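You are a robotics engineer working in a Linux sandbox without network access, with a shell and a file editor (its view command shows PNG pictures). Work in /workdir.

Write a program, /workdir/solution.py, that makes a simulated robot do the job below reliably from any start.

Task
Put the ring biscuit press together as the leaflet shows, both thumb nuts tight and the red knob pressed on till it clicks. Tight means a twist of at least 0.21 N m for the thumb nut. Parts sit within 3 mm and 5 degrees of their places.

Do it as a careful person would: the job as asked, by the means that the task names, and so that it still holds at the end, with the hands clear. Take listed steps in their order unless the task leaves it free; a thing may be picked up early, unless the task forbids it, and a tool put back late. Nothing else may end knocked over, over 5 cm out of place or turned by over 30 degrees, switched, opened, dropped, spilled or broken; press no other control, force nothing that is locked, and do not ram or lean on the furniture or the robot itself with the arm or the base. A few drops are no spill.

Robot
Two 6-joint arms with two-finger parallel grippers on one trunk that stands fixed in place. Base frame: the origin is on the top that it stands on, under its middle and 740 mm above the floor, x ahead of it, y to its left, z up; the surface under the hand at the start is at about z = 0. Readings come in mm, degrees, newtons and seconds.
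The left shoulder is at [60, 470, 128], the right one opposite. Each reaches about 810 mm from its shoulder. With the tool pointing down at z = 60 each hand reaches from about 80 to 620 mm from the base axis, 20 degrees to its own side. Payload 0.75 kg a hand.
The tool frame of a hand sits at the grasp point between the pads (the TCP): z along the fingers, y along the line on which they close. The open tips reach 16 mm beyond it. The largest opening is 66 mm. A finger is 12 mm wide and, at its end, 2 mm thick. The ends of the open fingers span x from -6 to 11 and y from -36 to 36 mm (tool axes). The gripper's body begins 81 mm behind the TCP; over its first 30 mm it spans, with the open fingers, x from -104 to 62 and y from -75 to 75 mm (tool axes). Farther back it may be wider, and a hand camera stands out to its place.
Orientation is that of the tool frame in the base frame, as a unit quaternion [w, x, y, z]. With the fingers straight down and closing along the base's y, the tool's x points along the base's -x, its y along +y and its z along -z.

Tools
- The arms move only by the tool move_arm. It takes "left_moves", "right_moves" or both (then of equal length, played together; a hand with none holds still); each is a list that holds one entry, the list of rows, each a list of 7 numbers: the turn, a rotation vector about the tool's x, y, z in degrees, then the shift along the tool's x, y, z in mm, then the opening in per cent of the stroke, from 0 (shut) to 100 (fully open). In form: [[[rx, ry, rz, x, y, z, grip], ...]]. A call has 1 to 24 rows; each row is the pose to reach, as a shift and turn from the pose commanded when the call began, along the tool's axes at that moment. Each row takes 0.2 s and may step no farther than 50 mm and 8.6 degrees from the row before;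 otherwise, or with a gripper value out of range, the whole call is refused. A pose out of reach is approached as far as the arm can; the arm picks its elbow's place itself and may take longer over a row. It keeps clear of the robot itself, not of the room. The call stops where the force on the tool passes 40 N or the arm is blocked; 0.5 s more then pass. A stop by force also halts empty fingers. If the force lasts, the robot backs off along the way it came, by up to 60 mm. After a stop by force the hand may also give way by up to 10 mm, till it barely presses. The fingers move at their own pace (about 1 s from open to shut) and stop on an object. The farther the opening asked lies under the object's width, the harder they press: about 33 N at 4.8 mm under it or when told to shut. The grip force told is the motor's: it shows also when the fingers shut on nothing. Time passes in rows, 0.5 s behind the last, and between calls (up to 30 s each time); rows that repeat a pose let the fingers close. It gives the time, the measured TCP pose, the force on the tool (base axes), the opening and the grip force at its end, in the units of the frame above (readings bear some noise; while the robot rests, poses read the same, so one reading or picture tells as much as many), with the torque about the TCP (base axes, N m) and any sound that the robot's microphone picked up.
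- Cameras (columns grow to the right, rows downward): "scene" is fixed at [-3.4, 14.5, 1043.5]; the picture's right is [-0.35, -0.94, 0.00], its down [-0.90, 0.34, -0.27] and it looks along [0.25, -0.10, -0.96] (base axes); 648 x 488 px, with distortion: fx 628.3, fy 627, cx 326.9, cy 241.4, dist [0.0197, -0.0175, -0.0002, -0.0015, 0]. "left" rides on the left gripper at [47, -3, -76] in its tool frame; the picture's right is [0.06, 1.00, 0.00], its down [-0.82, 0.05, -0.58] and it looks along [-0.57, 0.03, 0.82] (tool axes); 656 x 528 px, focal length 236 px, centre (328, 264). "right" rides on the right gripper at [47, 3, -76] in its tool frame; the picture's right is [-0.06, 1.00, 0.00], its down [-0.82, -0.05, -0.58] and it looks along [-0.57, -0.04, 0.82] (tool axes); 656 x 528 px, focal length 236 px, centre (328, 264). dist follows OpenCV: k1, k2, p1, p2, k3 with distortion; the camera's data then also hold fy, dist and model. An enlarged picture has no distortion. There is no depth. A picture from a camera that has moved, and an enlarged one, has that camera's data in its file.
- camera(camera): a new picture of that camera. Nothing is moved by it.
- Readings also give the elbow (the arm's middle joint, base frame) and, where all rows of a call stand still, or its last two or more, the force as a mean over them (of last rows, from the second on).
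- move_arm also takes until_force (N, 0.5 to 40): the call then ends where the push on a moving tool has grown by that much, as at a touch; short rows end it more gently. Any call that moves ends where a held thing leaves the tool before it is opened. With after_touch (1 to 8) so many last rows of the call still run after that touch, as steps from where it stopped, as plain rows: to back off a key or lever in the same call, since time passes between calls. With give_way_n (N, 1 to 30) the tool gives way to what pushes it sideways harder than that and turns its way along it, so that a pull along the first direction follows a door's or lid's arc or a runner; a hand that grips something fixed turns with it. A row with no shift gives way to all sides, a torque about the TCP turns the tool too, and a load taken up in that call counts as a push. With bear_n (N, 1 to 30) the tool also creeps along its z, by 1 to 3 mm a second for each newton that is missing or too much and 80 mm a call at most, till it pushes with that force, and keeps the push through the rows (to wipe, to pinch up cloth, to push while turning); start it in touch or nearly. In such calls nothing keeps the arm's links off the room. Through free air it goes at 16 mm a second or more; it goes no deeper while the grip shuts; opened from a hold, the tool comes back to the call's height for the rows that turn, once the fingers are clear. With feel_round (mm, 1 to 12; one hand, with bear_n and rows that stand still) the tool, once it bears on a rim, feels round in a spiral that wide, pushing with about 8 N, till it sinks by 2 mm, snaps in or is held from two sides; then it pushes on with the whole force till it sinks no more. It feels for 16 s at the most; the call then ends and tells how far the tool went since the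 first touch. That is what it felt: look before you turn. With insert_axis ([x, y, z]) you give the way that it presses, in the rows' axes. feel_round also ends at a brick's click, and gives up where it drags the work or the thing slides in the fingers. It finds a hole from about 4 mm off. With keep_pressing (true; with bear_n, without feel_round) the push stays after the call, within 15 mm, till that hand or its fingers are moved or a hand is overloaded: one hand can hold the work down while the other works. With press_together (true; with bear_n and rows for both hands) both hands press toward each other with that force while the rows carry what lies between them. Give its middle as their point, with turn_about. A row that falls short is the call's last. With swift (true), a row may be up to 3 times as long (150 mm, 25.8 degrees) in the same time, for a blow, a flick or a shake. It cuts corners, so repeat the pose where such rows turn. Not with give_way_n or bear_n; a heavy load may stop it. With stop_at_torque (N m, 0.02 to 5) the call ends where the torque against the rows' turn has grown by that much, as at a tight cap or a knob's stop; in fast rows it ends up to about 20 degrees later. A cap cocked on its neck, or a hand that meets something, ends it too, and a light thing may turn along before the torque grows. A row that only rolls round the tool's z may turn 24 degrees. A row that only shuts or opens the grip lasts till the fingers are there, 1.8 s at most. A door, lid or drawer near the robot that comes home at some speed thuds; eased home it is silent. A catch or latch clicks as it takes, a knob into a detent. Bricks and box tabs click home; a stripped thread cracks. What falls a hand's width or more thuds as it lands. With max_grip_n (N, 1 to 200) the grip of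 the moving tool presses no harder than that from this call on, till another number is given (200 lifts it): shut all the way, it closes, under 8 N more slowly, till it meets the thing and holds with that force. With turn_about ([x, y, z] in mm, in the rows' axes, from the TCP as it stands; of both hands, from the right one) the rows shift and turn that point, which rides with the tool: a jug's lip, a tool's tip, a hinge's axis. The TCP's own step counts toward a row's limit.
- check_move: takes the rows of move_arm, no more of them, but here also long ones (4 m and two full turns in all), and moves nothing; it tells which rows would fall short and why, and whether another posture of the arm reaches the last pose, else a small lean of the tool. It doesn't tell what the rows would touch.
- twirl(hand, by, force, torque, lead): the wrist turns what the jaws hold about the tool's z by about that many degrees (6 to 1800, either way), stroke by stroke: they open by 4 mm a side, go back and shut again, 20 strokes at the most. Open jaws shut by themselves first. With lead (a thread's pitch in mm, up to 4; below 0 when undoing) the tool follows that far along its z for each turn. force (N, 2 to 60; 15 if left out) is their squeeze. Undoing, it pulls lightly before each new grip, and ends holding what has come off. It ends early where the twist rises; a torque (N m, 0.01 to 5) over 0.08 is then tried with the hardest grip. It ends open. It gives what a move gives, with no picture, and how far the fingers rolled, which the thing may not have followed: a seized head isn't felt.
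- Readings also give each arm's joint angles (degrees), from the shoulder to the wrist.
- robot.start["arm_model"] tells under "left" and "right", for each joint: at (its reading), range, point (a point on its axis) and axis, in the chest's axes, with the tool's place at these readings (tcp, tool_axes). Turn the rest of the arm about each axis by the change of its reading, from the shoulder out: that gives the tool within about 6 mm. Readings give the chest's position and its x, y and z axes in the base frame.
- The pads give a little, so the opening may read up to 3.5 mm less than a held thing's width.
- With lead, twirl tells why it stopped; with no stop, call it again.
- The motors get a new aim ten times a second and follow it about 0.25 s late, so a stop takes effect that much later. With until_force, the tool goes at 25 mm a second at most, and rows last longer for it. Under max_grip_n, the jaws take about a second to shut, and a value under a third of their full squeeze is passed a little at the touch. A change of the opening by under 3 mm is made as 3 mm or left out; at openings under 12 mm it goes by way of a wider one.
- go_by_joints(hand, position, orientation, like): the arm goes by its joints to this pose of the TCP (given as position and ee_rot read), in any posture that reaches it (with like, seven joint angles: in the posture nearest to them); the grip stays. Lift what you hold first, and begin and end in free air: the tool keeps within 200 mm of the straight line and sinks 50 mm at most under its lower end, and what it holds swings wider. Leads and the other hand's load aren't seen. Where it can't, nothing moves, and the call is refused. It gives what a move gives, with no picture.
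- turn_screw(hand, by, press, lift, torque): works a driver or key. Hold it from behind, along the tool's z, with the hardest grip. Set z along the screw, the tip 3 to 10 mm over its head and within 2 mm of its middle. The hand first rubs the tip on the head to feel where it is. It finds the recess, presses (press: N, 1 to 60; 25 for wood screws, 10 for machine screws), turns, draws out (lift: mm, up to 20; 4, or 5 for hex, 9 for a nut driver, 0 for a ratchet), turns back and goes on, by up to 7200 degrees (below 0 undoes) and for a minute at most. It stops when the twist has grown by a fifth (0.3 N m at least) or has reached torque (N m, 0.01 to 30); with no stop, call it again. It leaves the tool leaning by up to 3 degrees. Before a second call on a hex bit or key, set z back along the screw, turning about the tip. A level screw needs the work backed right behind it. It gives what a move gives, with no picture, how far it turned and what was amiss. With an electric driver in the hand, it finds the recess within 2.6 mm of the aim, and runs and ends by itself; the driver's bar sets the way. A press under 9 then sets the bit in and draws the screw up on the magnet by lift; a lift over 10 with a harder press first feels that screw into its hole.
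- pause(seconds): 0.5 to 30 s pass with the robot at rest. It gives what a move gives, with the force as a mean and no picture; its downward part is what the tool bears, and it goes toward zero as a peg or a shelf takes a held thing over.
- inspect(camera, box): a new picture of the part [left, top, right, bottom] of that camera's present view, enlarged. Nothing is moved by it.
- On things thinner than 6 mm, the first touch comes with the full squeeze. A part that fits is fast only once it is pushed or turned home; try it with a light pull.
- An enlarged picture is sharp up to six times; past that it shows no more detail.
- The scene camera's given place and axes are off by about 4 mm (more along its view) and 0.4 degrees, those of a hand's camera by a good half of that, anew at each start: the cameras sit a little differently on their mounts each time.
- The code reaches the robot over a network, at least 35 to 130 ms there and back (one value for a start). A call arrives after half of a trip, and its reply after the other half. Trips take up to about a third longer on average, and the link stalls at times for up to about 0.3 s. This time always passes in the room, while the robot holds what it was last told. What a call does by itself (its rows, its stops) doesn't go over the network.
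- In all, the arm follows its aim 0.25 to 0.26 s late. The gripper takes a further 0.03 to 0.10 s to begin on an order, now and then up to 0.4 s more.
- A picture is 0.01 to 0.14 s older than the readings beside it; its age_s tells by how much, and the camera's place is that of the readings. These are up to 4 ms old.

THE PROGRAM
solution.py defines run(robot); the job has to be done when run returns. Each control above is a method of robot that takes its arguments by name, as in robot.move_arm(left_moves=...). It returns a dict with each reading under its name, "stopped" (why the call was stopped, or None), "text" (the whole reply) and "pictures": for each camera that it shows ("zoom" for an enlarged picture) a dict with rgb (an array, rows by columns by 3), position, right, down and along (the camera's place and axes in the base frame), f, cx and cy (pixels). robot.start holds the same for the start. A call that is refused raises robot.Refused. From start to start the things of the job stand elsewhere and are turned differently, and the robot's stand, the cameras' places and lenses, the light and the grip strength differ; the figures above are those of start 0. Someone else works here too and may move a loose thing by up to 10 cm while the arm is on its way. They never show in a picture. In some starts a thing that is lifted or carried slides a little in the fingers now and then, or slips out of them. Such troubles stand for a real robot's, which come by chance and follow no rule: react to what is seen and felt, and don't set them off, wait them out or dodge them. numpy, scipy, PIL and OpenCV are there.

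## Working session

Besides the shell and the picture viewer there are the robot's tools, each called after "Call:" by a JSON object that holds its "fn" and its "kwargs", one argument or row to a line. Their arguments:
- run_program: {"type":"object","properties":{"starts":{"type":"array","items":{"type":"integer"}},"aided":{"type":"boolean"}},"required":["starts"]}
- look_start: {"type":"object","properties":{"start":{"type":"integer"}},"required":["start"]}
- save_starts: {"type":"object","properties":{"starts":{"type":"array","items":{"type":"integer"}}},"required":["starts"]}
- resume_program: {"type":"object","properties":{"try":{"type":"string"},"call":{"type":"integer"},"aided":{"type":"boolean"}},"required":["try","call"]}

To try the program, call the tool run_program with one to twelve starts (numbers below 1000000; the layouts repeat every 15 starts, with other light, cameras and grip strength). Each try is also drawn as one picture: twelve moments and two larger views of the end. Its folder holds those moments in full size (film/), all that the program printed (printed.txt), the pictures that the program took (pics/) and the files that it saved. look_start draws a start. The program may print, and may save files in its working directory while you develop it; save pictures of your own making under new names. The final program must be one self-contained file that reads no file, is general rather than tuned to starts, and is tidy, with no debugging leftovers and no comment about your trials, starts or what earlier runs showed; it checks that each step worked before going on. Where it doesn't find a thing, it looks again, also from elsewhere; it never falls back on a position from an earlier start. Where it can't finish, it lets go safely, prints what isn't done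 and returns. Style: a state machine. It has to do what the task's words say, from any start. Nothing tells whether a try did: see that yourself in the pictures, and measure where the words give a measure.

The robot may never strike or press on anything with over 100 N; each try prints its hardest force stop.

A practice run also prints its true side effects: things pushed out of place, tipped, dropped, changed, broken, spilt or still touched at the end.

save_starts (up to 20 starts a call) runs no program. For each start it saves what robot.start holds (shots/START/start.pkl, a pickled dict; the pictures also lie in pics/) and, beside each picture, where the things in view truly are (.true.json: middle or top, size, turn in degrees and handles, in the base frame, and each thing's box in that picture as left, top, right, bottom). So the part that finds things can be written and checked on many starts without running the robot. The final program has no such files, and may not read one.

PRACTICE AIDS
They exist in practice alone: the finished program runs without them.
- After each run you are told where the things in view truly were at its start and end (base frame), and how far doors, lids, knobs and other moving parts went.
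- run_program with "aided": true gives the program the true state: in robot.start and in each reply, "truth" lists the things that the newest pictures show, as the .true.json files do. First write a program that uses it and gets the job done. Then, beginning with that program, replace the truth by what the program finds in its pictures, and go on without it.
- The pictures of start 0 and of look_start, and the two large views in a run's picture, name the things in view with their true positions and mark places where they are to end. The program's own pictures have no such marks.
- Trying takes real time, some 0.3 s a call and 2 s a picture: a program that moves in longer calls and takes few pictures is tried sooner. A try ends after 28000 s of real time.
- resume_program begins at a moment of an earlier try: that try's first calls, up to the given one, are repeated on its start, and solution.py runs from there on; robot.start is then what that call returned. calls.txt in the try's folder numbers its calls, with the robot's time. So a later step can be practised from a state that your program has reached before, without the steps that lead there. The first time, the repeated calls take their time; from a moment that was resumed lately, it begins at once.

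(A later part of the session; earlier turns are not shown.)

```bash
cd /workdir && cat src/a_geom.py src/c_parts.py src/e_kin.py src/f_model.py
```

```text
from collections import Counter
from contextlib import suppress
from functools import cached_property, lru_cache, partial
from itertools import islice, product

import cv2
import numpy as np
from scipy.spatial import ConvexHull
from scipy.spatial.transform import Rotation

X, Y, Z = np.eye(3)
TURNS = np.arange(0, 360, 15.0)
SKEW = np.array([np.cross(np.eye(3), axis).ravel() for axis in (X, Y, Z)])


# ---------------------------------------------------------------- geometry

def unit(v):
    v = np.asarray(v, float)
    return v / np.maximum(norm(v), 1e-12)[..., None]


def norm(v):
    return np.sqrt(np.einsum('...i,...i', v, v))


def rot(vector):
    """Rotation matrix of a rotation vector in degrees; a stack of vectors gives a stack of matrices."""
    vector = np.radians(np.asarray(vector, float))
    if vector.ndim == 1:
        return cv2.Rodrigues(vector)[0]
    turn = norm(vector)[:, None, None] + 1e-12
    skew = (vector @ SKEW).reshape(-1, 3, 3) / turn
    return np.eye(3) + np.sin(turn) * skew + (1 - np.cos(turn)) * skew @ skew


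def about(axis, degrees):
    return rot(np.multiply.outer(degrees, axis))


def rotvec(R):
    return np.degrees(Rotation.from_matrix(R).as_rotvec())


def angle(a, b):
    return np.degrees(np.arccos(np.clip(np.sum(unit(a) * unit(b), -1), -1, 1)))


def swing(a, b):
    """The smallest rotation that takes direction a to direction b."""
    axis = np.cross(unit(a), unit(b))
    if norm(axis) < 1e-9:
        axis = np.cross(a, X if abs(unit(a)[0]) < 0.9 else Y)
    return about(unit(axis), angle(a, b))


def heading(v):
    return np.degrees(np.arctan2(v[..., 1], v[..., 0]))


def level(azimuth):
    turn = np.radians(azimuth)
    return np.stack([np.cos(turn), np.sin(turn), 0 * turn], -1)


def flat(v):
    return v * np.array([1, 1, 0])


def ramp(values, low, high):
    return np.clip((values - low) / (high - low), 0, 1)


def wrap(degrees):
    return (degrees + 180.0) % 360.0 - 180.0


def apply(R, v):
    return (R @ v[..., None])[..., 0]


class Pose:
    """A rigid transform, or a stack of them; p is in mm."""

    def __init__(self, R=np.eye(3), p=(0, 0, 0)):
        self.R, self.p = np.asarray(R, float), np.asarray(p, float)
        if self.R.shape[:-2] != self.p.shape[:-1]:
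            count = np.broadcast_shapes(self.R.shape[:-2], self.p.shape[:-1])
            self.R, self.p = np.broadcast_to(self.R, count + (3, 3)), np.broadcast_to(self.p, count + (3,))

    @staticmethod
    def join(poses):
        return Pose(np.concatenate([pose.R.reshape(-1, 3, 3) for pose in poses]),
                    np.concatenate([pose.p.reshape(-1, 3) for pose in poses]))

    def __getitem__(self, index):
        return Pose(self.R[index], self.p[index])

    def __len__(self):
        return len(self.p)

    def __matmul__(self, other):
        return Pose(self.R @ other.R, apply(self.R, other.p) + self.p)

    def __call__(self, points):
        origin = self.p if self.p.ndim == 1 or np.ndim(points) == 1 else self.p[:, None]
        return np.asarray(points, float) @ np.swapaxes(self.R, -1, -2) + origin

    def local(self, points):
        return (np.asarray(points, float) - self.p) @ self.R

    def inv(self):
        back = np.swapaxes(self.R, -1, -2)
        return Pose(back, -apply(back, self.p))

    def shifted(self, shift):
        return Pose(self.R, self.p + shift)

    def turned(self, R, pivot):
        return Pose(R @ self.R, apply(R, self.p - pivot) + pivot)

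    def toward(self, other, share):
        return Pose(about(rotvec(other.R @ self.R.T), share) @ self.R,
                    self.p + np.multiply.outer(share, other.p - self.p))

    def gap(self, other):
        """Distance (mm) and turn (degrees) to another pose."""
        return norm(other.p - self.p), norm(rotvec(other.R @ np.swapaxes(self.R, -1, -2)))

    @property
    def axis(self):
        return self.R[..., 2]


# ---------------------------------------------------------------- the press and its parts (mm)

POST_X, POST_TOP, PITCH = 62.0, 200.0, 1.25


def stand_shape():
    shape = Shape().plate(190, 110, 19, fillet=3.5, feet=2.6).turned([(27.3, 19), (33, 19), (33, 22.8), (27.3, 22.8)])
    for x in (-POST_X, POST_X):
        shape.turned([(0, 19), (9, 19), (9, 75), (5, 75), (5, 181.5), (3.9, 181.5), (3.9, 197.5), (2.9, POST_TOP),
                      (0, POST_TOP)], (x, 0), smooth=(5, 6))
    return shape


SHAPES = {
    'stand': stand_shape(),
    'dish': Shape().turned([(0, 0), (25, 0), (25, 18), (22, 18), (22, 3), (0, 3)]),
    'yoke': Shape().plate(156, 58, 10, [(-POST_X, 5.5), (0, 24), (POST_X, 5.5)]),
    'cup': Shape().turned([(15.5, 0), (23.5, 0), (23.5, 14), (28, 14), (28, 23), (21.7, 23), (20.6, 21.5),
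                           (20.6, 3.5), (15.5, 3.5)]),
    'die': Shape().turned([(16.6, 0), (20, 0), (20, 4.4), (16.6, 4.4)])
                  .turned([(0, 0), (5.8, 0), (5.8, 30), (0, 30)]),
    'barrel': Shape().turned([(18.2, 0), (20, 0), (20, 88), (18.2, 88)]),
    'plunger': Shape().turned([(0, 0), (17.2, 0), (17.2, 15), (5, 15), (5, 127), (3.8, 128), (0, 128)]),
    'sleeve': Shape().turned([(5.5, 0), (9, 0), (9, 85), (5.5, 85)]),
    'bridge': Shape().plate(156, 30, 12, [(-POST_X, 5.5), (0, 6), (POST_X, 5.5)]),
    'nut': Shape().turned([(4.2, 0), (7.8, 0), (7.8, 5.7), (13.9, 5.7), (13.9, 16), (4.2, 16)]),
    'knob': Shape().turned([(5.7, 0), (14, 0), (14, 13.5), (21, 15.5), (21, 24.3), (17.5, 28), (10, 31.3), (0, 32),
                            (0, 12), (5.7, 12)], smooth=(5, 6)),
    'peg': Shape().turned([(0, 0), (5, 0), (5, 22), (0, 22)]),
    'board': Shape().plate(220, 220, 8, fillet=1.5),
    'leaflet': Hull(np.array([(x, y, z) for x, z in ((-96, 0), (57, 265), (96, 0)) for y in (-210, 210)])),
}


class Kind:
    """How a part is handled. seat: the height of its bottom when it is put in place. width: what the fingers span.
    holds: heights of the pads on it, or for a plate places along it, best first. gates: heights over the seat
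    where it has to find a hole or a post. lean: the range of the tool's tilt from its axis when it is put in place.
    rests: tilts at which it may be put down. fall: how far it may drop down the posts by itself.
    slide: the room that is left under it while it is carried, since it may slide in the fingers."""

    def __init__(self, seat, width, holds, gates, lean=(0, 100), rests=(0,), fall=0.0, slide=0.0, reversible=False,
                 plate=False):
        self.seat, self.width, self.holds, self.gates, self.lean = seat, width, holds, gates, lean
        self.rests, self.fall, self.slide, self.reversible, self.plate = rests, fall, slide, reversible, plate


KINDS = {
    'dish': Kind(19, 50, (14, 17, 9), (4,), rests=(0, 90)),
    'yoke': Kind(75, 58, (0, -8, 8, -16, 16), (125, 107), (-45, 45), fall=70, reversible=True, plate=True),
    'cup': Kind(71, 56, (24.5, 26, 19), (14,), rests=(0, 72)),
    'die': Kind(74.5, 11.6, (27, 24), (19.5,), rests=(0, 61)),
    'barrel': Kind(79, 40, (66, 55, 44, 76), (25, 15), rests=(0, 90), slide=20, reversible=True),
    'plunger': Kind(104.5, 10, (85, 100, 75), (62.5,), rests=(0, 96), slide=20),
    'sleeve': Kind(85, 18, (68, 55, 43), (115, 97), rests=(0, 90), slide=20, reversible=True),
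    'bridge': Kind(170, 30, (0, -8, 8), (62.5, 30, 12), (-45, 45), reversible=True, plate=True),
    'nut': Kind(189, 27.6, (12, 14, 10), (11,), (0, 70), rests=(0, 90)),
    'knob': Kind(222, 42, (21, 19), (10.5,), (0, 120), rests=(0, 95)),
}
NUT_TRAVEL = 7.0
LEAFLET_ORDER = [('dish', 0), ('yoke', 0), ('cup', 0), ('die', 0), ('barrel', 0), ('plunger', 0), ('sleeve', -1),
                 ('sleeve', 1), ('bridge', 0), ('nut', -1), ('nut', 1), ('knob', 0)]


# ---------------------------------------------------------------- the arm's build

SHOULDERS = {'left': np.array([60, 470, 128.0]), 'right': np.array([60, -470, 128.0])}
UPPER_ARM, UPPER_BEND, FOREARM, HAND = 305.85, 11.227, 300.0, 199.7
TOOL_AXES = np.array([[0, 0, 1], [0, 1, 0], [-1, 0, 0.0]])
JOINT_LOW = np.array([-170, -95, 34, -150, 12, -168.0])
JOINT_HIGH = np.array([170, 66, 168, 150, 119, 168.0])
OPEN = 66.0
PAD, TIP = np.array([3.0, 0, 9.0]), np.array([3.8, 0, 16.5])
FINGER = np.array([(16.5, -1.1, 8.7, 0, 2.4), (-33, -21.1, 18.1, 6.1, 26.4), (-58, -29, 28, 9, 28)])


def tool_rotation(azimuth, tilt):
    """The tool pointing down, leaning by tilt toward an azimuth, with its camera on the near side."""
    return about(Z, azimuth) @ about(Y, 90 - tilt) @ TOOL_AXES


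def chain(shoulder, q):
    """Tool pose, and a point on and the direction of each joint's axis."""
    q = np.asarray(q).T
    waist = about(Z, q[0])
    elbow = shoulder + (waist @ about(Y, q[1] + UPPER_BEND))[..., 2] * UPPER_ARM
    fore = waist @ about(Y, q[1] + q[2] - 90)
    wrist = elbow + fore[..., 0] * FOREARM
    rolled = fore @ about(X, q[3])
    R = rolled @ about(Y, q[4]) @ about(X, q[5]) @ TOOL_AXES
    points = np.stack(np.broadcast_arrays(shoulder, shoulder, elbow, wrist, wrist, wrist), -2)
    axes = np.stack([waist[..., 2], waist[..., 1], waist[..., 1], fore[..., 0], rolled[..., 1], R[..., 2]], -2)
    return Pose(R, wrist + R[..., 2] * HAND), points, axes


def joints_for(shoulder, tool):
    """Joint angles (elbow up, wrist bent down) for a tool pose, or as near to it as the arm stretches."""
    to_wrist = tool.p - tool.axis * HAND - shoulder
    span = np.clip(norm(to_wrist), 10, UPPER_ARM + FOREARM - 2.5)
    rise = 90 - angle(to_wrist, Z)
    at_shoulder, at_wrist = (np.degrees(np.arccos(np.clip((span ** 2 + a ** 2 - b ** 2) / (2 * span * a), -1, 1)))
                             for a, b in ((UPPER_ARM, FOREARM), (FOREARM, UPPER_ARM)))
    waist, lift, dip = heading(to_wrist), 90 - rise - at_shoulder - UPPER_BEND, at_wrist - rise
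    M = about(Y, -dip) @ about(Z, -waist) @ tool.R @ TOOL_AXES.T
    hand = np.degrees([np.arctan2(M[..., 1, 0], -M[..., 2, 0]), np.arccos(np.clip(M[..., 0, 0], -1, 1)),
                       np.arctan2(M[..., 0, 1], M[..., 0, 2])])
    return np.stack([waist, lift, dip - lift + 90, *hand], -1)


def finger(side, width, grown=0.0):
    """The hull of a finger in the tool frame; grown, it is the part of the picture that the finger may hide."""
    rows = FINGER if grown else FINGER[:2]
    corners = [(x, side * (width / 2 + y), z + grown) for z, x0, x1, y0, y1 in rows
               for x in (x0 - grown, x1 + grown) for y in (y0 - grown, y1 + grown)]
    if grown:
        corners += [(x, side * (width / 2 + y), -81) for x in (-24, 24) for y in (2, 32)]
    return Hull(np.array(corners), beyond=-10)


@lru_cache(None)
def finger_balls(width):
    """Balls (x, y, z, radius) that fill the fingers in the tool frame."""
    balls = []
    for z in (15, 11, 6, 0, -8, -18, -30, -44):
        x0, x1, y0, y1 = (np.interp(z, FINGER[::-1, 0], column) for column in FINGER[::-1, 1:].T)
        radius = (y1 - y0) / 2
        balls += [(x, side * (width / 2 + y0 + radius), z, radius) for side in (1, -1)
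                  for x in np.linspace(x0 + 0.7 * radius, x1 - 0.7 * radius, 4)]
    return np.array(balls)


@lru_cache(None)
def palm_balls(width):
    """Balls that fill the rest of the hand: finger roots, rail, both cameras and the wrist."""
    balls = [(x, side * (width / 2 + 18), z, 13) for side in (1, -1) for x, z in ((-17, -54), (17, -54), (0, -70))]
    balls += [(x, y, -93, 14) for x in (-10, 10) for y in np.linspace(-65, 65, 9)]
    balls += [(x, y, -102, 5) for x in (-29, 29) for y in np.linspace(-70, 70, 11)]
    balls += [(52, 0, -85, 13), (33, 0, -90, 8), (-30, 0, -97, 9), (-48, 0, -132, 14)]
    balls += [(x, y, z, 15) for x, z in ((-91, -117), (-70, -129)) for y in (-10, 10)]
    balls += [(-8, 0, -125, 30), (0, 0, -160, 38), (0, 0, -200, 45)]
    return np.array(balls, float)


class ArmModel:
    """Where the hand truly is for a reading. A Kalman filter learns, from pictures of the stand, the joints' offsets
    and sag, the arm's mounting, and a last twist that holds only near the posture where it was seen."""
    SPREAD = np.ravel([(0.4, 0.4, 0.4, 3, 3, 3), (0, 0.5, 0.5, 1, 1, 0), (9, 9, 2, 0.3, 0.3, 0.3),
                       (0.8, 0.8, 0.8, 0.2, 0.2, 0.2)])

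    def __init__(self, shoulder):
        self.shoulder, self.seen_at = shoulder, None
        self.state = np.zeros(24)
        self.doubt = np.diag(self.SPREAD ** 2)

    def loads(self, q):
        """Gravity's torque at each joint, in units of its own."""
        tool, points, axes = chain(self.shoulder, q)
        masses = [(1, 0.8, (points[..., 1, :] + points[..., 2, :]) / 2),
                  (2, 0.8, (points[..., 2, :] + points[..., 3, :]) / 2), (5, 1.0, tool.p - 100 * tool.axis)]
        torques = sum(mass * np.sum(axes * np.cross(at[..., None, :] - points, -Z), -1) * (np.arange(6) <= last)
                      for last, mass, at in masses)
        return torques / [1, 800, 400, 100, 100, 100]

    def nearness(self, q):
        return 0.0 * q[..., 0] if self.seen_at is None else np.exp(-(norm(q - self.seen_at) / 50) ** 2)

    def true(self, q):
        offsets, sag, base, local = self.state.reshape(4, 6)
        tool = chain(self.shoulder, q + offsets + sag * self.loads(q))[0]
        tool = tool.turned(rot(base[3:]), self.shoulder).shifted(base[:3])
        twist = np.multiply.outer(self.nearness(q), local)
        return Pose(rot(twist[..., 3:]) @ tool.R, tool.p + twist[..., :3])

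    def joints(self, pose, rounds=3):
        """The readings at which the hand truly is at a pose, or as near to it as the arm stretches."""
        q = joints_for(self.shoulder, pose)
        for _ in range(rounds):
            q = joints_for(self.shoulder, pose @ self.true(q).inv() @ chain(self.shoulder, q)[0])
        return q

    def move_to(self, q):
        keep = np.concatenate([np.ones(18), np.full(6, min(self.nearness(q), 0.95))])
        self.state[18:] *= self.nearness(q)
        self.doubt = self.doubt * np.outer(keep, keep) + np.diag(self.SPREAD ** 2 * (1 - keep ** 2))
        self.seen_at = q

    def slopes(self, q, pivot):
        """How a point that rides with the hand shifts and turns with each of the model's numbers."""
        def turns(axes, origins):
            return np.hstack([np.radians(np.cross(axes, pivot - origins)), axes])

        tool, points, axes = chain(self.shoulder, q)
        joints, shifts = turns(axes, points), np.eye(3, 6)
        return np.vstack([joints, joints * self.loads(q)[:, None], shifts, turns(np.eye(3), self.shoulder),
                          shifts, turns(np.eye(3), tool.p)]).T

    def expected(self, q, point):
        """The covariance with which a thing at a point may appear shifted and turned from the hand."""
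        self.move_to(q)
        slopes = self.slopes(q, point)
        return 2 * slopes @ self.doubt @ slopes.T + within(1.5, 0.4)

    def learn(self, q, fit):
        """Take in the fit of the stand, seen from the hand at the readings q. A fit that is far from what was expected
        means that the stand has been nudged; the arm's mounting then follows it."""
        wanted = fit.motion.inv() @ self.true(q)
        slopes = self.slopes(q, fit.pivot)
        error = change_of(fit.motion.inv(), fit.pivot)
        if error @ np.linalg.solve(slopes @ self.doubt @ slopes.T + fit.doubt, error) > 30:
            self.doubt[12:18, 12:18] += within(norm(error[:3]) * (X + Y + 0.2 * Z) + 3 * abs(error[5]), error[5] * Z)
        gain = self.doubt @ slopes.T @ np.linalg.inv(slopes @ self.doubt @ slopes.T + fit.doubt)
        before = self.state.copy()
        for _ in range(3):
            error = change_of(wanted @ self.true(q).inv(), fit.pivot)
            self.state = before + gain @ (error + slopes @ (self.state - before))
        self.doubt = self.doubt - gain @ slopes @ self.doubt
```

```bash
cd /workdir && cat src/g_arm.py src/i_rig.py src/y_dev.py src/z_run.py exp/trace.py
```

```text
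# ---------------------------------------------------------------- driving an arm

class Trouble(Exception):
    """A step did not go as planned."""


def quaternion_matrix(q):
    return Rotation.from_quat([q[1], q[2], q[3], q[0]]).as_matrix()


def camera_pose(picture):
    u, _, v = np.linalg.svd(np.array([picture['right'], picture['down'], picture['along']]).T)
    return Pose(u @ v, picture['position'])


class Arm:
    """One arm, moved by where the hand truly is. Each joint rests off its command by a sag and, against the way
    that it came, by its friction; both are learnt from the readings and added to the commands."""
    PLAY = np.array([0.12, 0.72, 0.5, 0.15, 0.3, 0.1])

    def __init__(self, rig, side, start):
        self.rig, self.side, self.shoulder = rig, side, SHOULDERS[side]
        self.model = ArmModel(self.shoulder)
        self.note(start)
        self.sent, self.opening, self.held = self.read, OPEN, None
        self.mount = self.told_mount = self.read.inv() @ camera_pose(start['pictures'][side])
        self.pictures = 1
        self.lag = np.stack([np.zeros(6), self.PLAY], 1)
        self.lag_doubt = np.array([np.diag([0.4 ** 2, (0.3 * play) ** 2]) for play in self.PLAY])

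    def note(self, reply):
        side, self.reply = self.side, reply
        self.read = Pose(quaternion_matrix(reply[side + '_ee_rot']), reply[side + '_position'])
        self.q, self.width = joints_for(self.shoulder, self.read), reply[side + '_grip_width']
        self.force, self.torque = np.array(reply[side + '_force']), np.array(reply[side + '_ft_torque'])

    def note_camera(self, camera):
        """The arm creeps at rest, so its newest reading is the place of its camera."""
        self.pictures += 1
        self.told_mount = self.told_mount.toward(self.read.inv() @ camera, 1 / self.pictures)
        self.q = joints_for(self.shoulder, camera @ self.told_mount.inv())

    @property
    def pose(self):
        return self.model.true(self.q)

    @property
    def load(self):
        return self.held.moved(self.pose)

    @property
    def holding(self):
        return self.held is not None and self.spans(self.held.kind)

    def spans(self, kind):
        """Whether the fingers are as far apart as a part is wide."""
        return -4.5 < self.width - KINDS[kind].width < 2.5

    def send(self, commands, opening=None, **options):
        """Play commanded poses; tells why they stopped, if they did."""
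        self.opening = self.opening if opening is None else opening
        before = Pose.join([self.sent, commands])[:-1]
        shifts, turns = before.gap(commands)
        counts = np.maximum(shifts / 49, turns / 8.4) // (3 if options.get('swift') else 1) + 1
        commands = Pose.join([before[i].toward(commands[i], np.arange(1, count + 1) / count)
                              for i, count in enumerate(counts)])
        for first in range(0, len(commands), 24):
            part = commands[first:first + 24]
            steps, grips = self.sent.inv() @ part, np.full(len(part), min(self.opening / OPEN, 1) * 100)
            rows = np.column_stack([rotvec(steps.R), steps.p, grips]).tolist()
            reply = self.rig.call('move_arm', **{self.side + '_moves': [rows]}, **options)
            self.sent = part[-1]
            if reply['stopped']:
                self.sent = self.read
                return reply['stopped']
            if 'out of reach' in reply['text']:
                return self.give_up_aim()
        return None

    def give_up_aim(self):
        """Make the pose that the arm has got to the commanded one."""
        position, orientation, like = (self.reply[self.side + name] for name in ('_position', '_ee_rot', '_joint angles'))
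        self.sent = self.read
        with suppress(Trouble):
            self.rig.call('go_by_joints', hand=self.side, position=position, orientation=orientation, like=like)
        return 'it fell short of its aim'

    def commands(self, q):
        """The commands that take the joints through the readings q, and the ways that they go at the end."""
        padded = np.vstack([self.q, self.q, q, q[-1]])
        ways = np.clip((padded[3:] - padded[:-3]) / 0.1, -1, 1)
        return chain(self.shoulder, q + self.lag[:, 0] + self.lag[:, 1] * ways)[0], ways[-1]

    def follow(self, rows, free=True, hold=1, opening=None, **options):
        """Go through true poses, one to a row. Only a move in free air teaches the joints' lag."""
        q, before = self.model.joints(rows), self.q
        commands, ways = self.commands(q)
        stopped = self.send(Pose.join([commands] + [commands[-1]] * hold), opening, **options)
        if free and not stopped:
            if norm(self.pose.p - rows.p[-1]) > 30:
                return self.give_up_aim()
            self.learn_lag(ways, norm(self.q - before))
        return stopped

    def learn_lag(self, ways, travel):
        behind = joints_for(self.shoulder, self.sent) - self.q
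        self.lag_doubt[:, 0, 0] += 0.1 ** 2 + min(0.01 * travel, 0.3) ** 2
        for j in np.flatnonzero(np.abs(ways) > 0.9):
            slope = np.array([1, ways[j]])
            gain = self.lag_doubt[j] @ slope / (slope @ self.lag_doubt[j] @ slope + 0.1 ** 2)
            self.lag[j] += gain * np.clip(behind[j] - slope @ self.lag[j], -1, 1)
            self.lag_doubt[j] -= np.outer(gain, slope @ self.lag_doubt[j])

    def travel(self, path, pace=32.0, **options):
        """Follow a finely stepped path at up to pace mm to the row, easing in and out."""
        shifts, turns = path[:-1].gap(path[1:])
        joints = np.abs(np.diff(joints_for(self.shoulder, path), axis=0)).max(1)
        effort = np.cumsum([0, *np.maximum.reduce([shifts / pace, turns / 6, joints / 8])])
        count = int(effort[-1]) + 1
        speeds = np.ones(count) if count < 4 else np.array([0.5, *np.ones(count - 1), 0.6, 0.25])
        places = np.interp(np.cumsum(speeds) / speeds.sum() * effort[-1], effort, np.arange(len(path)))
        rows = [path[i].toward(path[i + 1], place - i) for place in places for i in [min(int(place), len(path) - 2)]]
        return self.follow(Pose.join(rows), **options)

    def drive(self, path):
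        """Travel through free air, where nothing is to stop the arm or to leave its hand."""
        stopped = self.travel(path)
        if stopped or (self.held and not self.holding):
            raise Trouble('the %s arm: %s' % (self.side, stopped or 'what it held is gone'))

    def line(self, pose, pace=12.0, **options):
        return self.travel(straight(self.pose, pose), pace, **options)

    def settle(self, pose, within=1.0, tries=3):
        for _ in range(tries):
            if norm(self.pose(PAD) - pose(PAD)) < within:
                break
            self.line(pose)

    def grip(self, opening, **options):
        """Open or shut the fingers with the joints at ease."""
        return self.send(self.commands(self.q[None])[0], opening, **options)


def straight(start, end):
    shift, turn = start.gap(end)
    return start.toward(end, np.linspace(0, 1, int(max(shift / 8, turn / 2)) + 2))


# ---------------------------------------------------------------- the robot and its cameras

class Balls:
    """Hides what lies behind a set of balls."""

    def __init__(self, centres, radii):
        self.centres, self.radii = centres, radii

    def blocks(self, points, eye):
        rays, offsets = points - eye, self.centres - eye
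        along = unit(rays) @ offsets.T
        aside = np.sum(offsets ** 2, 1) - along ** 2
        return np.any((aside < self.radii ** 2) & (along > 0) & (along < norm(rays)[:, None]), 1)


def plain_view(picture, camera):
    return View(picture['rgb'], camera, picture['f'], (picture['cx'] - 0.5, picture['cy'] - 0.5))


def pieced(tiles):
    """One view from several enlarged parts of a camera's picture."""
    if len(tiles) == 1:
        return tiles[0]
    f, sizes = tiles[0].f, [np.array(tile.valid.shape[::-1]) for tile in tiles]
    centre = np.max([tile.centre * f / tile.f for tile in tiles], 0)
    size = tuple(np.max([(size - tile.centre) * f / tile.f + centre for tile, size in zip(tiles, sizes)], 0).astype(int))
    rgb, valid = np.zeros(size[::-1] + (3,), np.uint8), np.zeros(size[::-1], np.uint8)
    for tile in tiles:
        warp = np.column_stack([np.eye(2) * f / tile.f, centre - tile.centre * f / tile.f])
        cv2.warpAffine(tile.rgb, warp, size, rgb, cv2.INTER_CUBIC, cv2.BORDER_TRANSPARENT)
        cv2.warpAffine(tile.valid, warp, size, valid, cv2.INTER_NEAREST, cv2.BORDER_TRANSPARENT)
    return View(rgb, tiles[0].camera, f, centre, valid=valid)


class Rig:
    """Both arms and the three cameras."""

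    def __init__(self, robot):
        self.robot, self.firsts = robot, robot.start['pictures']
        self.arms = [Arm(self, side, robot.start) for side in SHOULDERS]
        self.scene_camera, self.sounds = camera_pose(self.firsts['scene']), ''
        for arm in self.arms:
            self.find_mount(arm)

    def other(self, arm):
        return self.arms[arm is self.arms[0]]

    def call(self, name, **arguments):
        try:
            reply = getattr(self.robot, name)(**arguments)
        except self.robot.Refused as refusal:
            raise Trouble('%s was refused: %s' % (name, refusal))
        if name != 'inspect':
            self.sounds += str(reply.get('heard') or '')
            for arm in self.arms:
                arm.note(reply)
        return reply

    def find_mount(self, arm):
        """Correct the place of a hand's camera by where it sees the fingers."""
        view = plain_view(self.firsts[arm.side], arm.told_mount)
        fingers = [Body('finger', Pose(), finger(side, arm.width)) for side in (1, -1)]
        fits = [locate([view], fingers, (), within(shift, 0.3), PAD) for shift in (3, 5, 7)]
        fit = max(fits, key=lambda fit: fit.worth)
        if fit.score > 0.4:
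            arm.mount = fit.motion.inv() @ arm.told_mount

    def camera(self, arm):
        return arm.pose @ arm.mount if arm else self.scene_camera

    def screens(self, viewer):
        """The parts of the arms that may hide something from a camera."""
        found = [body for body in FIXTURES if body.distance(self.camera(viewer).p) > 60]
        for arm in self.arms:
            own = arm is viewer
            found += [Body('finger', arm.pose, finger(side, arm.width, 1.0 if own else 2.5)) for side in (1, -1)]
            centres, radii, _ = arm_balls(arm.shoulder, Pose.join([arm.pose]), arm.width)
            first = -12 if own else len(finger_balls(0))
            found.append(Balls(np.vstack([centres[0, first:], arm.shoulder]), np.append(radii[first:] + 8, 95)))
        return found

    def snap(self, arm, points=None, margin=0.0, grain=np.inf):
        """A picture from a hand's camera, or from the scene's for no arm, enlarged so that it just shows points.
        It is pieced together from several if one would have more than grain mm to the pixel."""
        name = arm.side if arm else 'scene'
        whole = plain_view(self.firsts[name], self.camera(arm))
        size = np.array(whole.valid.shape[::-1], float)
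        low, high, share = np.zeros(2), size, 1.0
        if points is not None:
            around = (np.reshape(points, (-1, 1, 3)) + margin * np.vstack([np.eye(3), -np.eye(3)])).reshape(-1, 3)
            pixels = np.clip(whole.project(around), 0, size)
            low, high = pixels.min(0), pixels.max(0)
            share = min(((high - low) / size).max(), grain / whole.scale(around.mean(0)))
        span = size * np.clip(share, 1 / 6, 1)
        counts = np.maximum(np.ceil((high - low) / span - 0.1), 1)
        extent = np.minimum(span * (0.98 * counts + 0.02), size)
        first = np.clip((low + high - extent) / 2, 0, size - extent)
        steps = [np.linspace(*ends) for ends in zip(first, first + extent - span, counts.astype(int))]
        tiles = [self.call('inspect', camera=name, box=[float(x) for x in (u, v, u + span[0], v + span[1])])
                 ['pictures']['zoom'] for u in steps[0] for v in steps[1]]
        if arm:
            arm.note_camera(camera_pose(tiles[0]))
        view = pieced([plain_view(tile, self.camera(arm)) for tile in tiles])
        view.screens = self.screens(arm)
        return view


def corners(body):
    low, high = body.shape.low, body.shape.high
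    return body.pose([(x, y, z) for x in (low[0], high[0]) for y in (low[1], high[1]) for z in (low[2], high[2])])


# ---------------------------------------------------------------- DEV ONLY
import pickle, time, os, sys, traceback, functools, base64, zlib
np.set_printoptions(precision=2, suppress=True, linewidth=200)
DEV = dict(n=0, calls=0, clock=0.0, t0=time.time(), truth=None, state='')
NAMES = {'press stand': 'stand', 'catch dish': 'dish', 'wide yoke': 'yoke', 'die cup': 'cup', 'ring die': 'die', 'dough barrel': 'barrel', 'plunger': 'plunger',
         'spacer sleeve': 'sleeve', 'narrow bridge': 'bridge', 'thumb nut': 'nut', 'palm knob': 'knob', 'draining board': 'board', 'peg board': 'board', 'press leaflet': 'leaflet'}
def log(*a):
    with open('log.txt', 'a') as f: print('[%d %.0fs %.0f]' % (DEV['calls'], DEV['clock'], time.time() - DEV['t0']), *a, file=f)
_call = Rig.call
def call(self, name, **kw):
    r = _call(self, name, **kw); DEV['calls'] += 1
    if 'clock' in r: DEV['clock'] = r['clock']
    if r.get('truth'): DEV['truth'] = r['truth']
    if name != 'inspect':
        with open('moves.txt', 'a') as f: print(DEV['calls'], DEV['state'], {k: v for k, v in kw.items() if 'moves' not in k}, [len(v[0]) for k, v in kw.items() if 'moves' in k], r['text'].replace('\n', ' | '), file=f)
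        if r['stopped']: log('STOPPED', r['stopped'])
        for k in r:
            if 'sound' in k or 'heard' in k:
                if r[k]: log('SOUND', k, r[k])
    return r
Rig.call = call
_send = Arm.send
def send(self, commands, *a, **kw):
    q0, s0, t0 = self.q.copy(), joints_for(self.shoulder, self.sent), DEV['clock']
    s = _send(self, commands, *a, **kw)
    with open('ctl.pkl', 'ab') as f: pickle.dump(dict(side=self.side, q0=q0, s0=s0, rows=joints_for(self.shoulder, commands), q=self.q.copy(), F=self.force, T=self.torque, t0=t0, t=DEV['clock'], stopped=s, held=self.held and self.held.kind, state=DEV['state'], kw=kw, lag=self.lag.copy()), f)
    return s
Arm.send = send
_follow = Arm.follow
def follow(self, rows, *a, **kw):
    s = _follow(self, rows, *a, **kw); T = rows[-1]
    log('   move', self.side[0], len(rows), 'to', T(PAD), 'err', self.pose(PAD) - T(PAD), rotvec(self.pose.R @ T.R.T), 'F', self.force, 'w %.1f' % self.width)
    return s
Arm.follow = follow
_snap = Rig.snap
def snap(self, arm, *a, **kw):
    DEV['truth'] = None
    v = _snap(self, arm, *a, **kw); DEV['n'] += 1; v.tag = DEV['n']; v.who = arm.side if arm else 'scene'
    T = DEV['truth']; T = T['things'] if isinstance(T, dict) else T or []
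    for t in T: DEV.setdefault('known', {}).setdefault(NAMES.get(t['name']), []).append((DEV['calls'], t))
    return v
Rig.snap = snap
def overlay(view, bodies, others):
    im = (255 * (view.rgb[:, :, ::-1] / 255.) ** 0.75).astype(np.uint8).copy()
    for u in view.outline(bodies, others, step=7)[1]: cv2.circle(im, (int(u[0] * 16), int(u[1] * 16)), 14, (255, 0, 255), -1, cv2.LINE_AA, 4)
    return im
def bare(v):
    return dict(jpg=cv2.imencode('.jpg', v.rgb, [cv2.IMWRITE_JPEG_QUALITY, 98, cv2.IMWRITE_JPEG_SAMPLING_FACTOR, cv2.IMWRITE_JPEG_SAMPLING_FACTOR_444])[1], valid=cv2.imencode('.png', v.valid)[1], R=v.camera.R, p=v.camera.p, f=v.f, c=v.centre, screens=[(s.pose.R, s.pose.p, s.shape.hull.points) if isinstance(s, Body) else (s.centres, s.radii) for s in v.screens if not any(s is b for b in FIXTURES)], tag=v.tag, who=v.who)
_locate = locate
def locate(views, bodies, others=(), *a, **kw):
    f = _locate(views, bodies, others, *a, **kw)
    if not views or not hasattr(views[0], 'tag') or DEV.get('quiet'): return f
    moved = [b.moved(f.motion) for b in bodies]; c = f.pivot if f.pivot is not None else bodies[0].middle
    name = 'f%03d_%s_%s' % (views[0].tag, DEV['state'], bodies[0].kind)
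    log('  fit', name, [v.who for v in views], 'score %.2f n %d' % (f.score, f.count), 'shift', f.motion(c) - c, 'turn', rotvec(f.motion.R), 'sd', None if f.doubt is None else np.sqrt(np.diag(f.doubt)))
    T = [t for n, t in DEV.get('known', {}).get(bodies[0].kind, []) if n > DEV['calls'] - len(views) - 1]
    if T and bodies[0].kind != 'stand':
        t = min(T, key=lambda t: norm(t['centre'] - moved[0].middle)); log('      truth', t['centre'], 'tilt', t['tilt'], 'yaw', t['yaw'], 'mine-truth', moved[0].middle - t['centre'], 'tilt %.1f' % angle(moved[0].pose.axis, Z))
    cv2.imwrite(name + '.jpg', np.hstack([cv2.resize(overlay(v, moved, others), (int(v.rgb.shape[1] * 528 / v.rgb.shape[0]), 528)) for v in views]))
    pk = lambda B: [(b.kind, b.pose.R, b.pose.p) for b in B if b.kind in SHAPES]
    pickle.dump(dict(views=[bare(v) for v in views], bodies=pk(bodies), others=pk(others), a=a, kw=kw, motion=(f.motion.R, f.motion.p), score=f.score), open(name + '.pkl', 'wb'))
    return f
_learn = ArmModel.learn
def learn(self, q, fit):
    T = fit.motion.inv() @ self.true(q)
    with open('model.pkl', 'ab') as f: pickle.dump((self.shoulder, q, T.R, T.p, fit.pivot, fit.doubt), f)
    _learn(self, q, fit)
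ArmModel.learn = learn
def truth_body(t):
    k = NAMES[t['name']]; b = Body(k, Pose()); R = about(Z, t['yaw'] + (90 if k == 'leaflet' else 0))
    if k in ('stand', 'board', 'leaflet'): return b.at(Pose(R, [*t['centre'][:2], 0]))
    return b.at(Pose(R, np.array(t['centre']) - R @ b.centre))
class Saver(pickle.Pickler):
    def persistent_id(self, o):
        if o is DEV.get('robot'): return ('robot',)
        if isinstance(o, type) and o.__name__ in globals() and globals()[o.__name__] is o and o.__name__ != 'Rotation': return ('class', o.__name__)
        if isinstance(o, (Shape, Hull)):
            for k, s in SHAPES.items():
                if o is s: return ('shape', k)
class Loader(pickle.Unpickler):
    def persistent_load(self, i): return DEV['robot'] if i[0] == 'robot' else globals()[i[1]] if i[0] == 'class' else SHAPES[i[1]]
def describe(b):
    return '%s %s tilt %.0f' % (b.kind, b.middle.round(), angle(b.pose.axis, Z))
def against_truth(world):
    out = []
    for b in world.bodies:
        T = [t for n, t in DEV.get('known', {}).get(b.kind, [])]
        t = min(T, key=lambda t: norm(t['centre'] - b.middle), default=None)
        out.append(describe(b) + ('' if t is None or b.kind not in KINDS else ' (e%.0f t%.0f)' % (norm(t['centre'] - b.middle), t.get('tilt', 0))))
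    log('  world:', '; '.join(out))
_take_stock = Job.take_stock
def take_stock(self, views):
    _take_stock(self, views); against_truth(self.world)
    for v in views:
        if not hasattr(v, 'tag'): continue
        im = v.rgb[:, :, ::-1].copy()
        for b in self.world.bodies:
            for u in v.outline([b], [o for o in self.world.bodies if o is not b], 4)[1]: cv2.circle(im, (int(u[0]), int(u[1])), 1 + im.shape[1] // 1000, (255, 0, 255), -1)
        cv2.imwrite('stock_%03d_%s.jpg' % (v.tag, v.who), im)
        pickle.dump(bare(v), open('stock_%03d_%s.pkl' % (v.tag, v.who), 'wb'))
Job.take_stock = take_stock
def quietly(fn):
    def w(*a, **kw):
        DEV['quiet'] = DEV.get('quiet', 0) + 1
        try: return fn(*a, **kw)
        finally: DEV['quiet'] -= 1
    return w
_find, _weigh = quietly(find), weigh
def find(views, kind, *a, **kw):
    f = _find(views, kind, *a, **kw)
    log('  find', kind, None if f is None else '%s q %.2f g %.1f %s' % (describe(f.body), f.quality, f.gain, getattr(f.view, 'who', '')))
    return f
def weigh(views, body, *a, **kw):
    f = (_weigh if len(views) == 1 else quietly(_weigh))(views, body, *a, **kw)
    if not DEV.get('quiet'): log('  weigh', describe(f.body), 'q %.2f g %.1f' % (f.quality, f.gain))
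    return f
def traced(name):
    fn = getattr(Job, name)
    @functools.wraps(fn)
    def w(self, *a):
        DEV['state'] = name; log('STATE', name, self.step)
        if name in CHECKPOINTS:
            with open('ck_%03d_%s.pkl' % (DEV['calls'], name), 'wb') as f: Saver(f).dump(self)
        try: r = fn(self, *a)
        except Trouble as e: log('TROUBLE', name, e); raise
        except Exception: log('FAULT', traceback.format_exc()); raise
        if name == 'choose' and r == self.reach:
            g = self.grip; put = g.target @ g.in_hand.inv()
            log('  plan', describe(g.part), g.arm.side, 'seat' if g.goal.seat else 'ASIDE tilt %.0f' % angle(g.target.axis, Z), 'cost %.1f' % g.cost, 'pad', g.in_hand.local(PAD), 'lean %.0f' % angle(g.in_hand.axis, -Z), 'pick q', joints_for(g.arm.shoulder, g.pick).round(), 'put q', joints_for(g.arm.shoulder, put).round(), 'at', g.target.p)
        if name in ('align', 'check_hold') and self.arm.held: log('  in hand: pad', self.arm.held.pose.local(PAD), 'axis', self.arm.held.pose.axis)
        if name in ('verify',) and self.step in self.world.placed: b = self.world.placed[self.step]; log('  placed', self.world.stand.pose.local(b.pose.p), 'tilt %.1f' % angle(b.pose.axis, Z))
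        if name == 'reach_nut': t = self.turning; log('  turning', t.arm.side, 'lean', t.lean, 'first', t.first, 'arc', t.arc)
        if name in ('spin', 'tighten'): log('  turned', self.turned[self.step], 'twist %.2f' % self.twist(), np.array(self.twists))
        return r
    setattr(Job, name, w)
_pass_gate = Job.pass_gate
def pass_gate(self, gate, offset):
    r = _pass_gate(self, gate, offset); log('  gate', gate, 'offset', offset, 'height %.1f' % self.height(), r); return r
Job.pass_gate = pass_gate
def run(robot):
    Job(robot).run()
CHECKPOINTS = ('choose', 'carry', 'reach_nut', 'press_knob', 'tighten', 'recover', 'survey', 'align')
for _n in 'rise survey audit back_out search choose tick_off reach inspect_part grasp lift check_hold carry set_aside put_down align insert verify reach_nut spin tighten check_nut press_knob recover finish'.split(): traced(_n)
def run(robot):
    DEV['robot'] = robot
    try:
        if 'RESUME' in globals():
            job = Loader(open(RESUME, 'rb')).load(); DEV['calls'] = int(os.path.basename(RESUME).split('_')[1])
            job.rise = getattr(job, globals().get('RESUME_AT') or os.path.basename(RESUME)[:-4].split('_', 2)[2])
        else: job = Job(robot)
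        job.run()
    except Exception:
        log(traceback.format_exc()); print(traceback.format_exc()[-600:])
    log('END cpu %.0f' % time.process_time())
```

```bash
cd /workdir && ls runs | tail -30; ls runs/023_start47 | head -30; cat lg.sh
```

```text
018_start23
018_start24
018_start25
018_start26
018_start28
019_start7
020_start12
020_start14
020_start7
020_start8
021_start30
021_start31
021_start32
021_start33
022_start34
022_start35
022_start36
022_start39
022_start40
022_start41
022_start43
022_start46
023_start38
023_start45
023_start47
023_start48
023_start49
023_start51
023_start55
023_start58
calls.txt
ck_002_survey.pkl
ck_021_choose.pkl
ck_031_carry.pkl
ck_033_align.pkl
ck_042_choose.pkl
ck_051_carry.pkl
ck_055_align.pkl
ck_076_choose.pkl
ck_085_carry.pkl
ck_091_align.pkl
ck_105_choose.pkl
ck_115_carry.pkl
ck_118_align.pkl
ck_131_choose.pkl
ck_140_carry.pkl
ck_143_align.pkl
ck_161_choose.pkl
ck_170_carry.pkl
ck_173_align.pkl
ck_189_choose.pkl
ck_193_recover.pkl
ck_193_survey.pkl
ck_214_choose.pkl
ck_218_recover.pkl
ck_218_survey.pkl
ck_238_choose.pkl
ck_248_carry.pkl
ck_250_align.pkl
ck_276_choose.pkl
#!/bin/bash
# compact log: ./lg.sh file-or-run-prefix [extra regex to drop]
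f=$1; [ -f "$f" ] || f=$(ls runs/$1*/log.txt)
grep -h -v -E "    move [lr]|STATE (reach |grasp|check_hold|carry|lift|inspect_part|verify|choose|insert|tick_off|spin|align)|${2:-XXXX}" $f | sed -E 's/ sd \[.*//; s/ +/ /g; s/\[ /[/g; s/ \]/]/g; s/^\[([0-9]+) [0-9]+s ([0-9]+)\]/\1 \2/; s/([0-9])\.([] ])/\1\2/g' | cut -c1-${W:-190}
```

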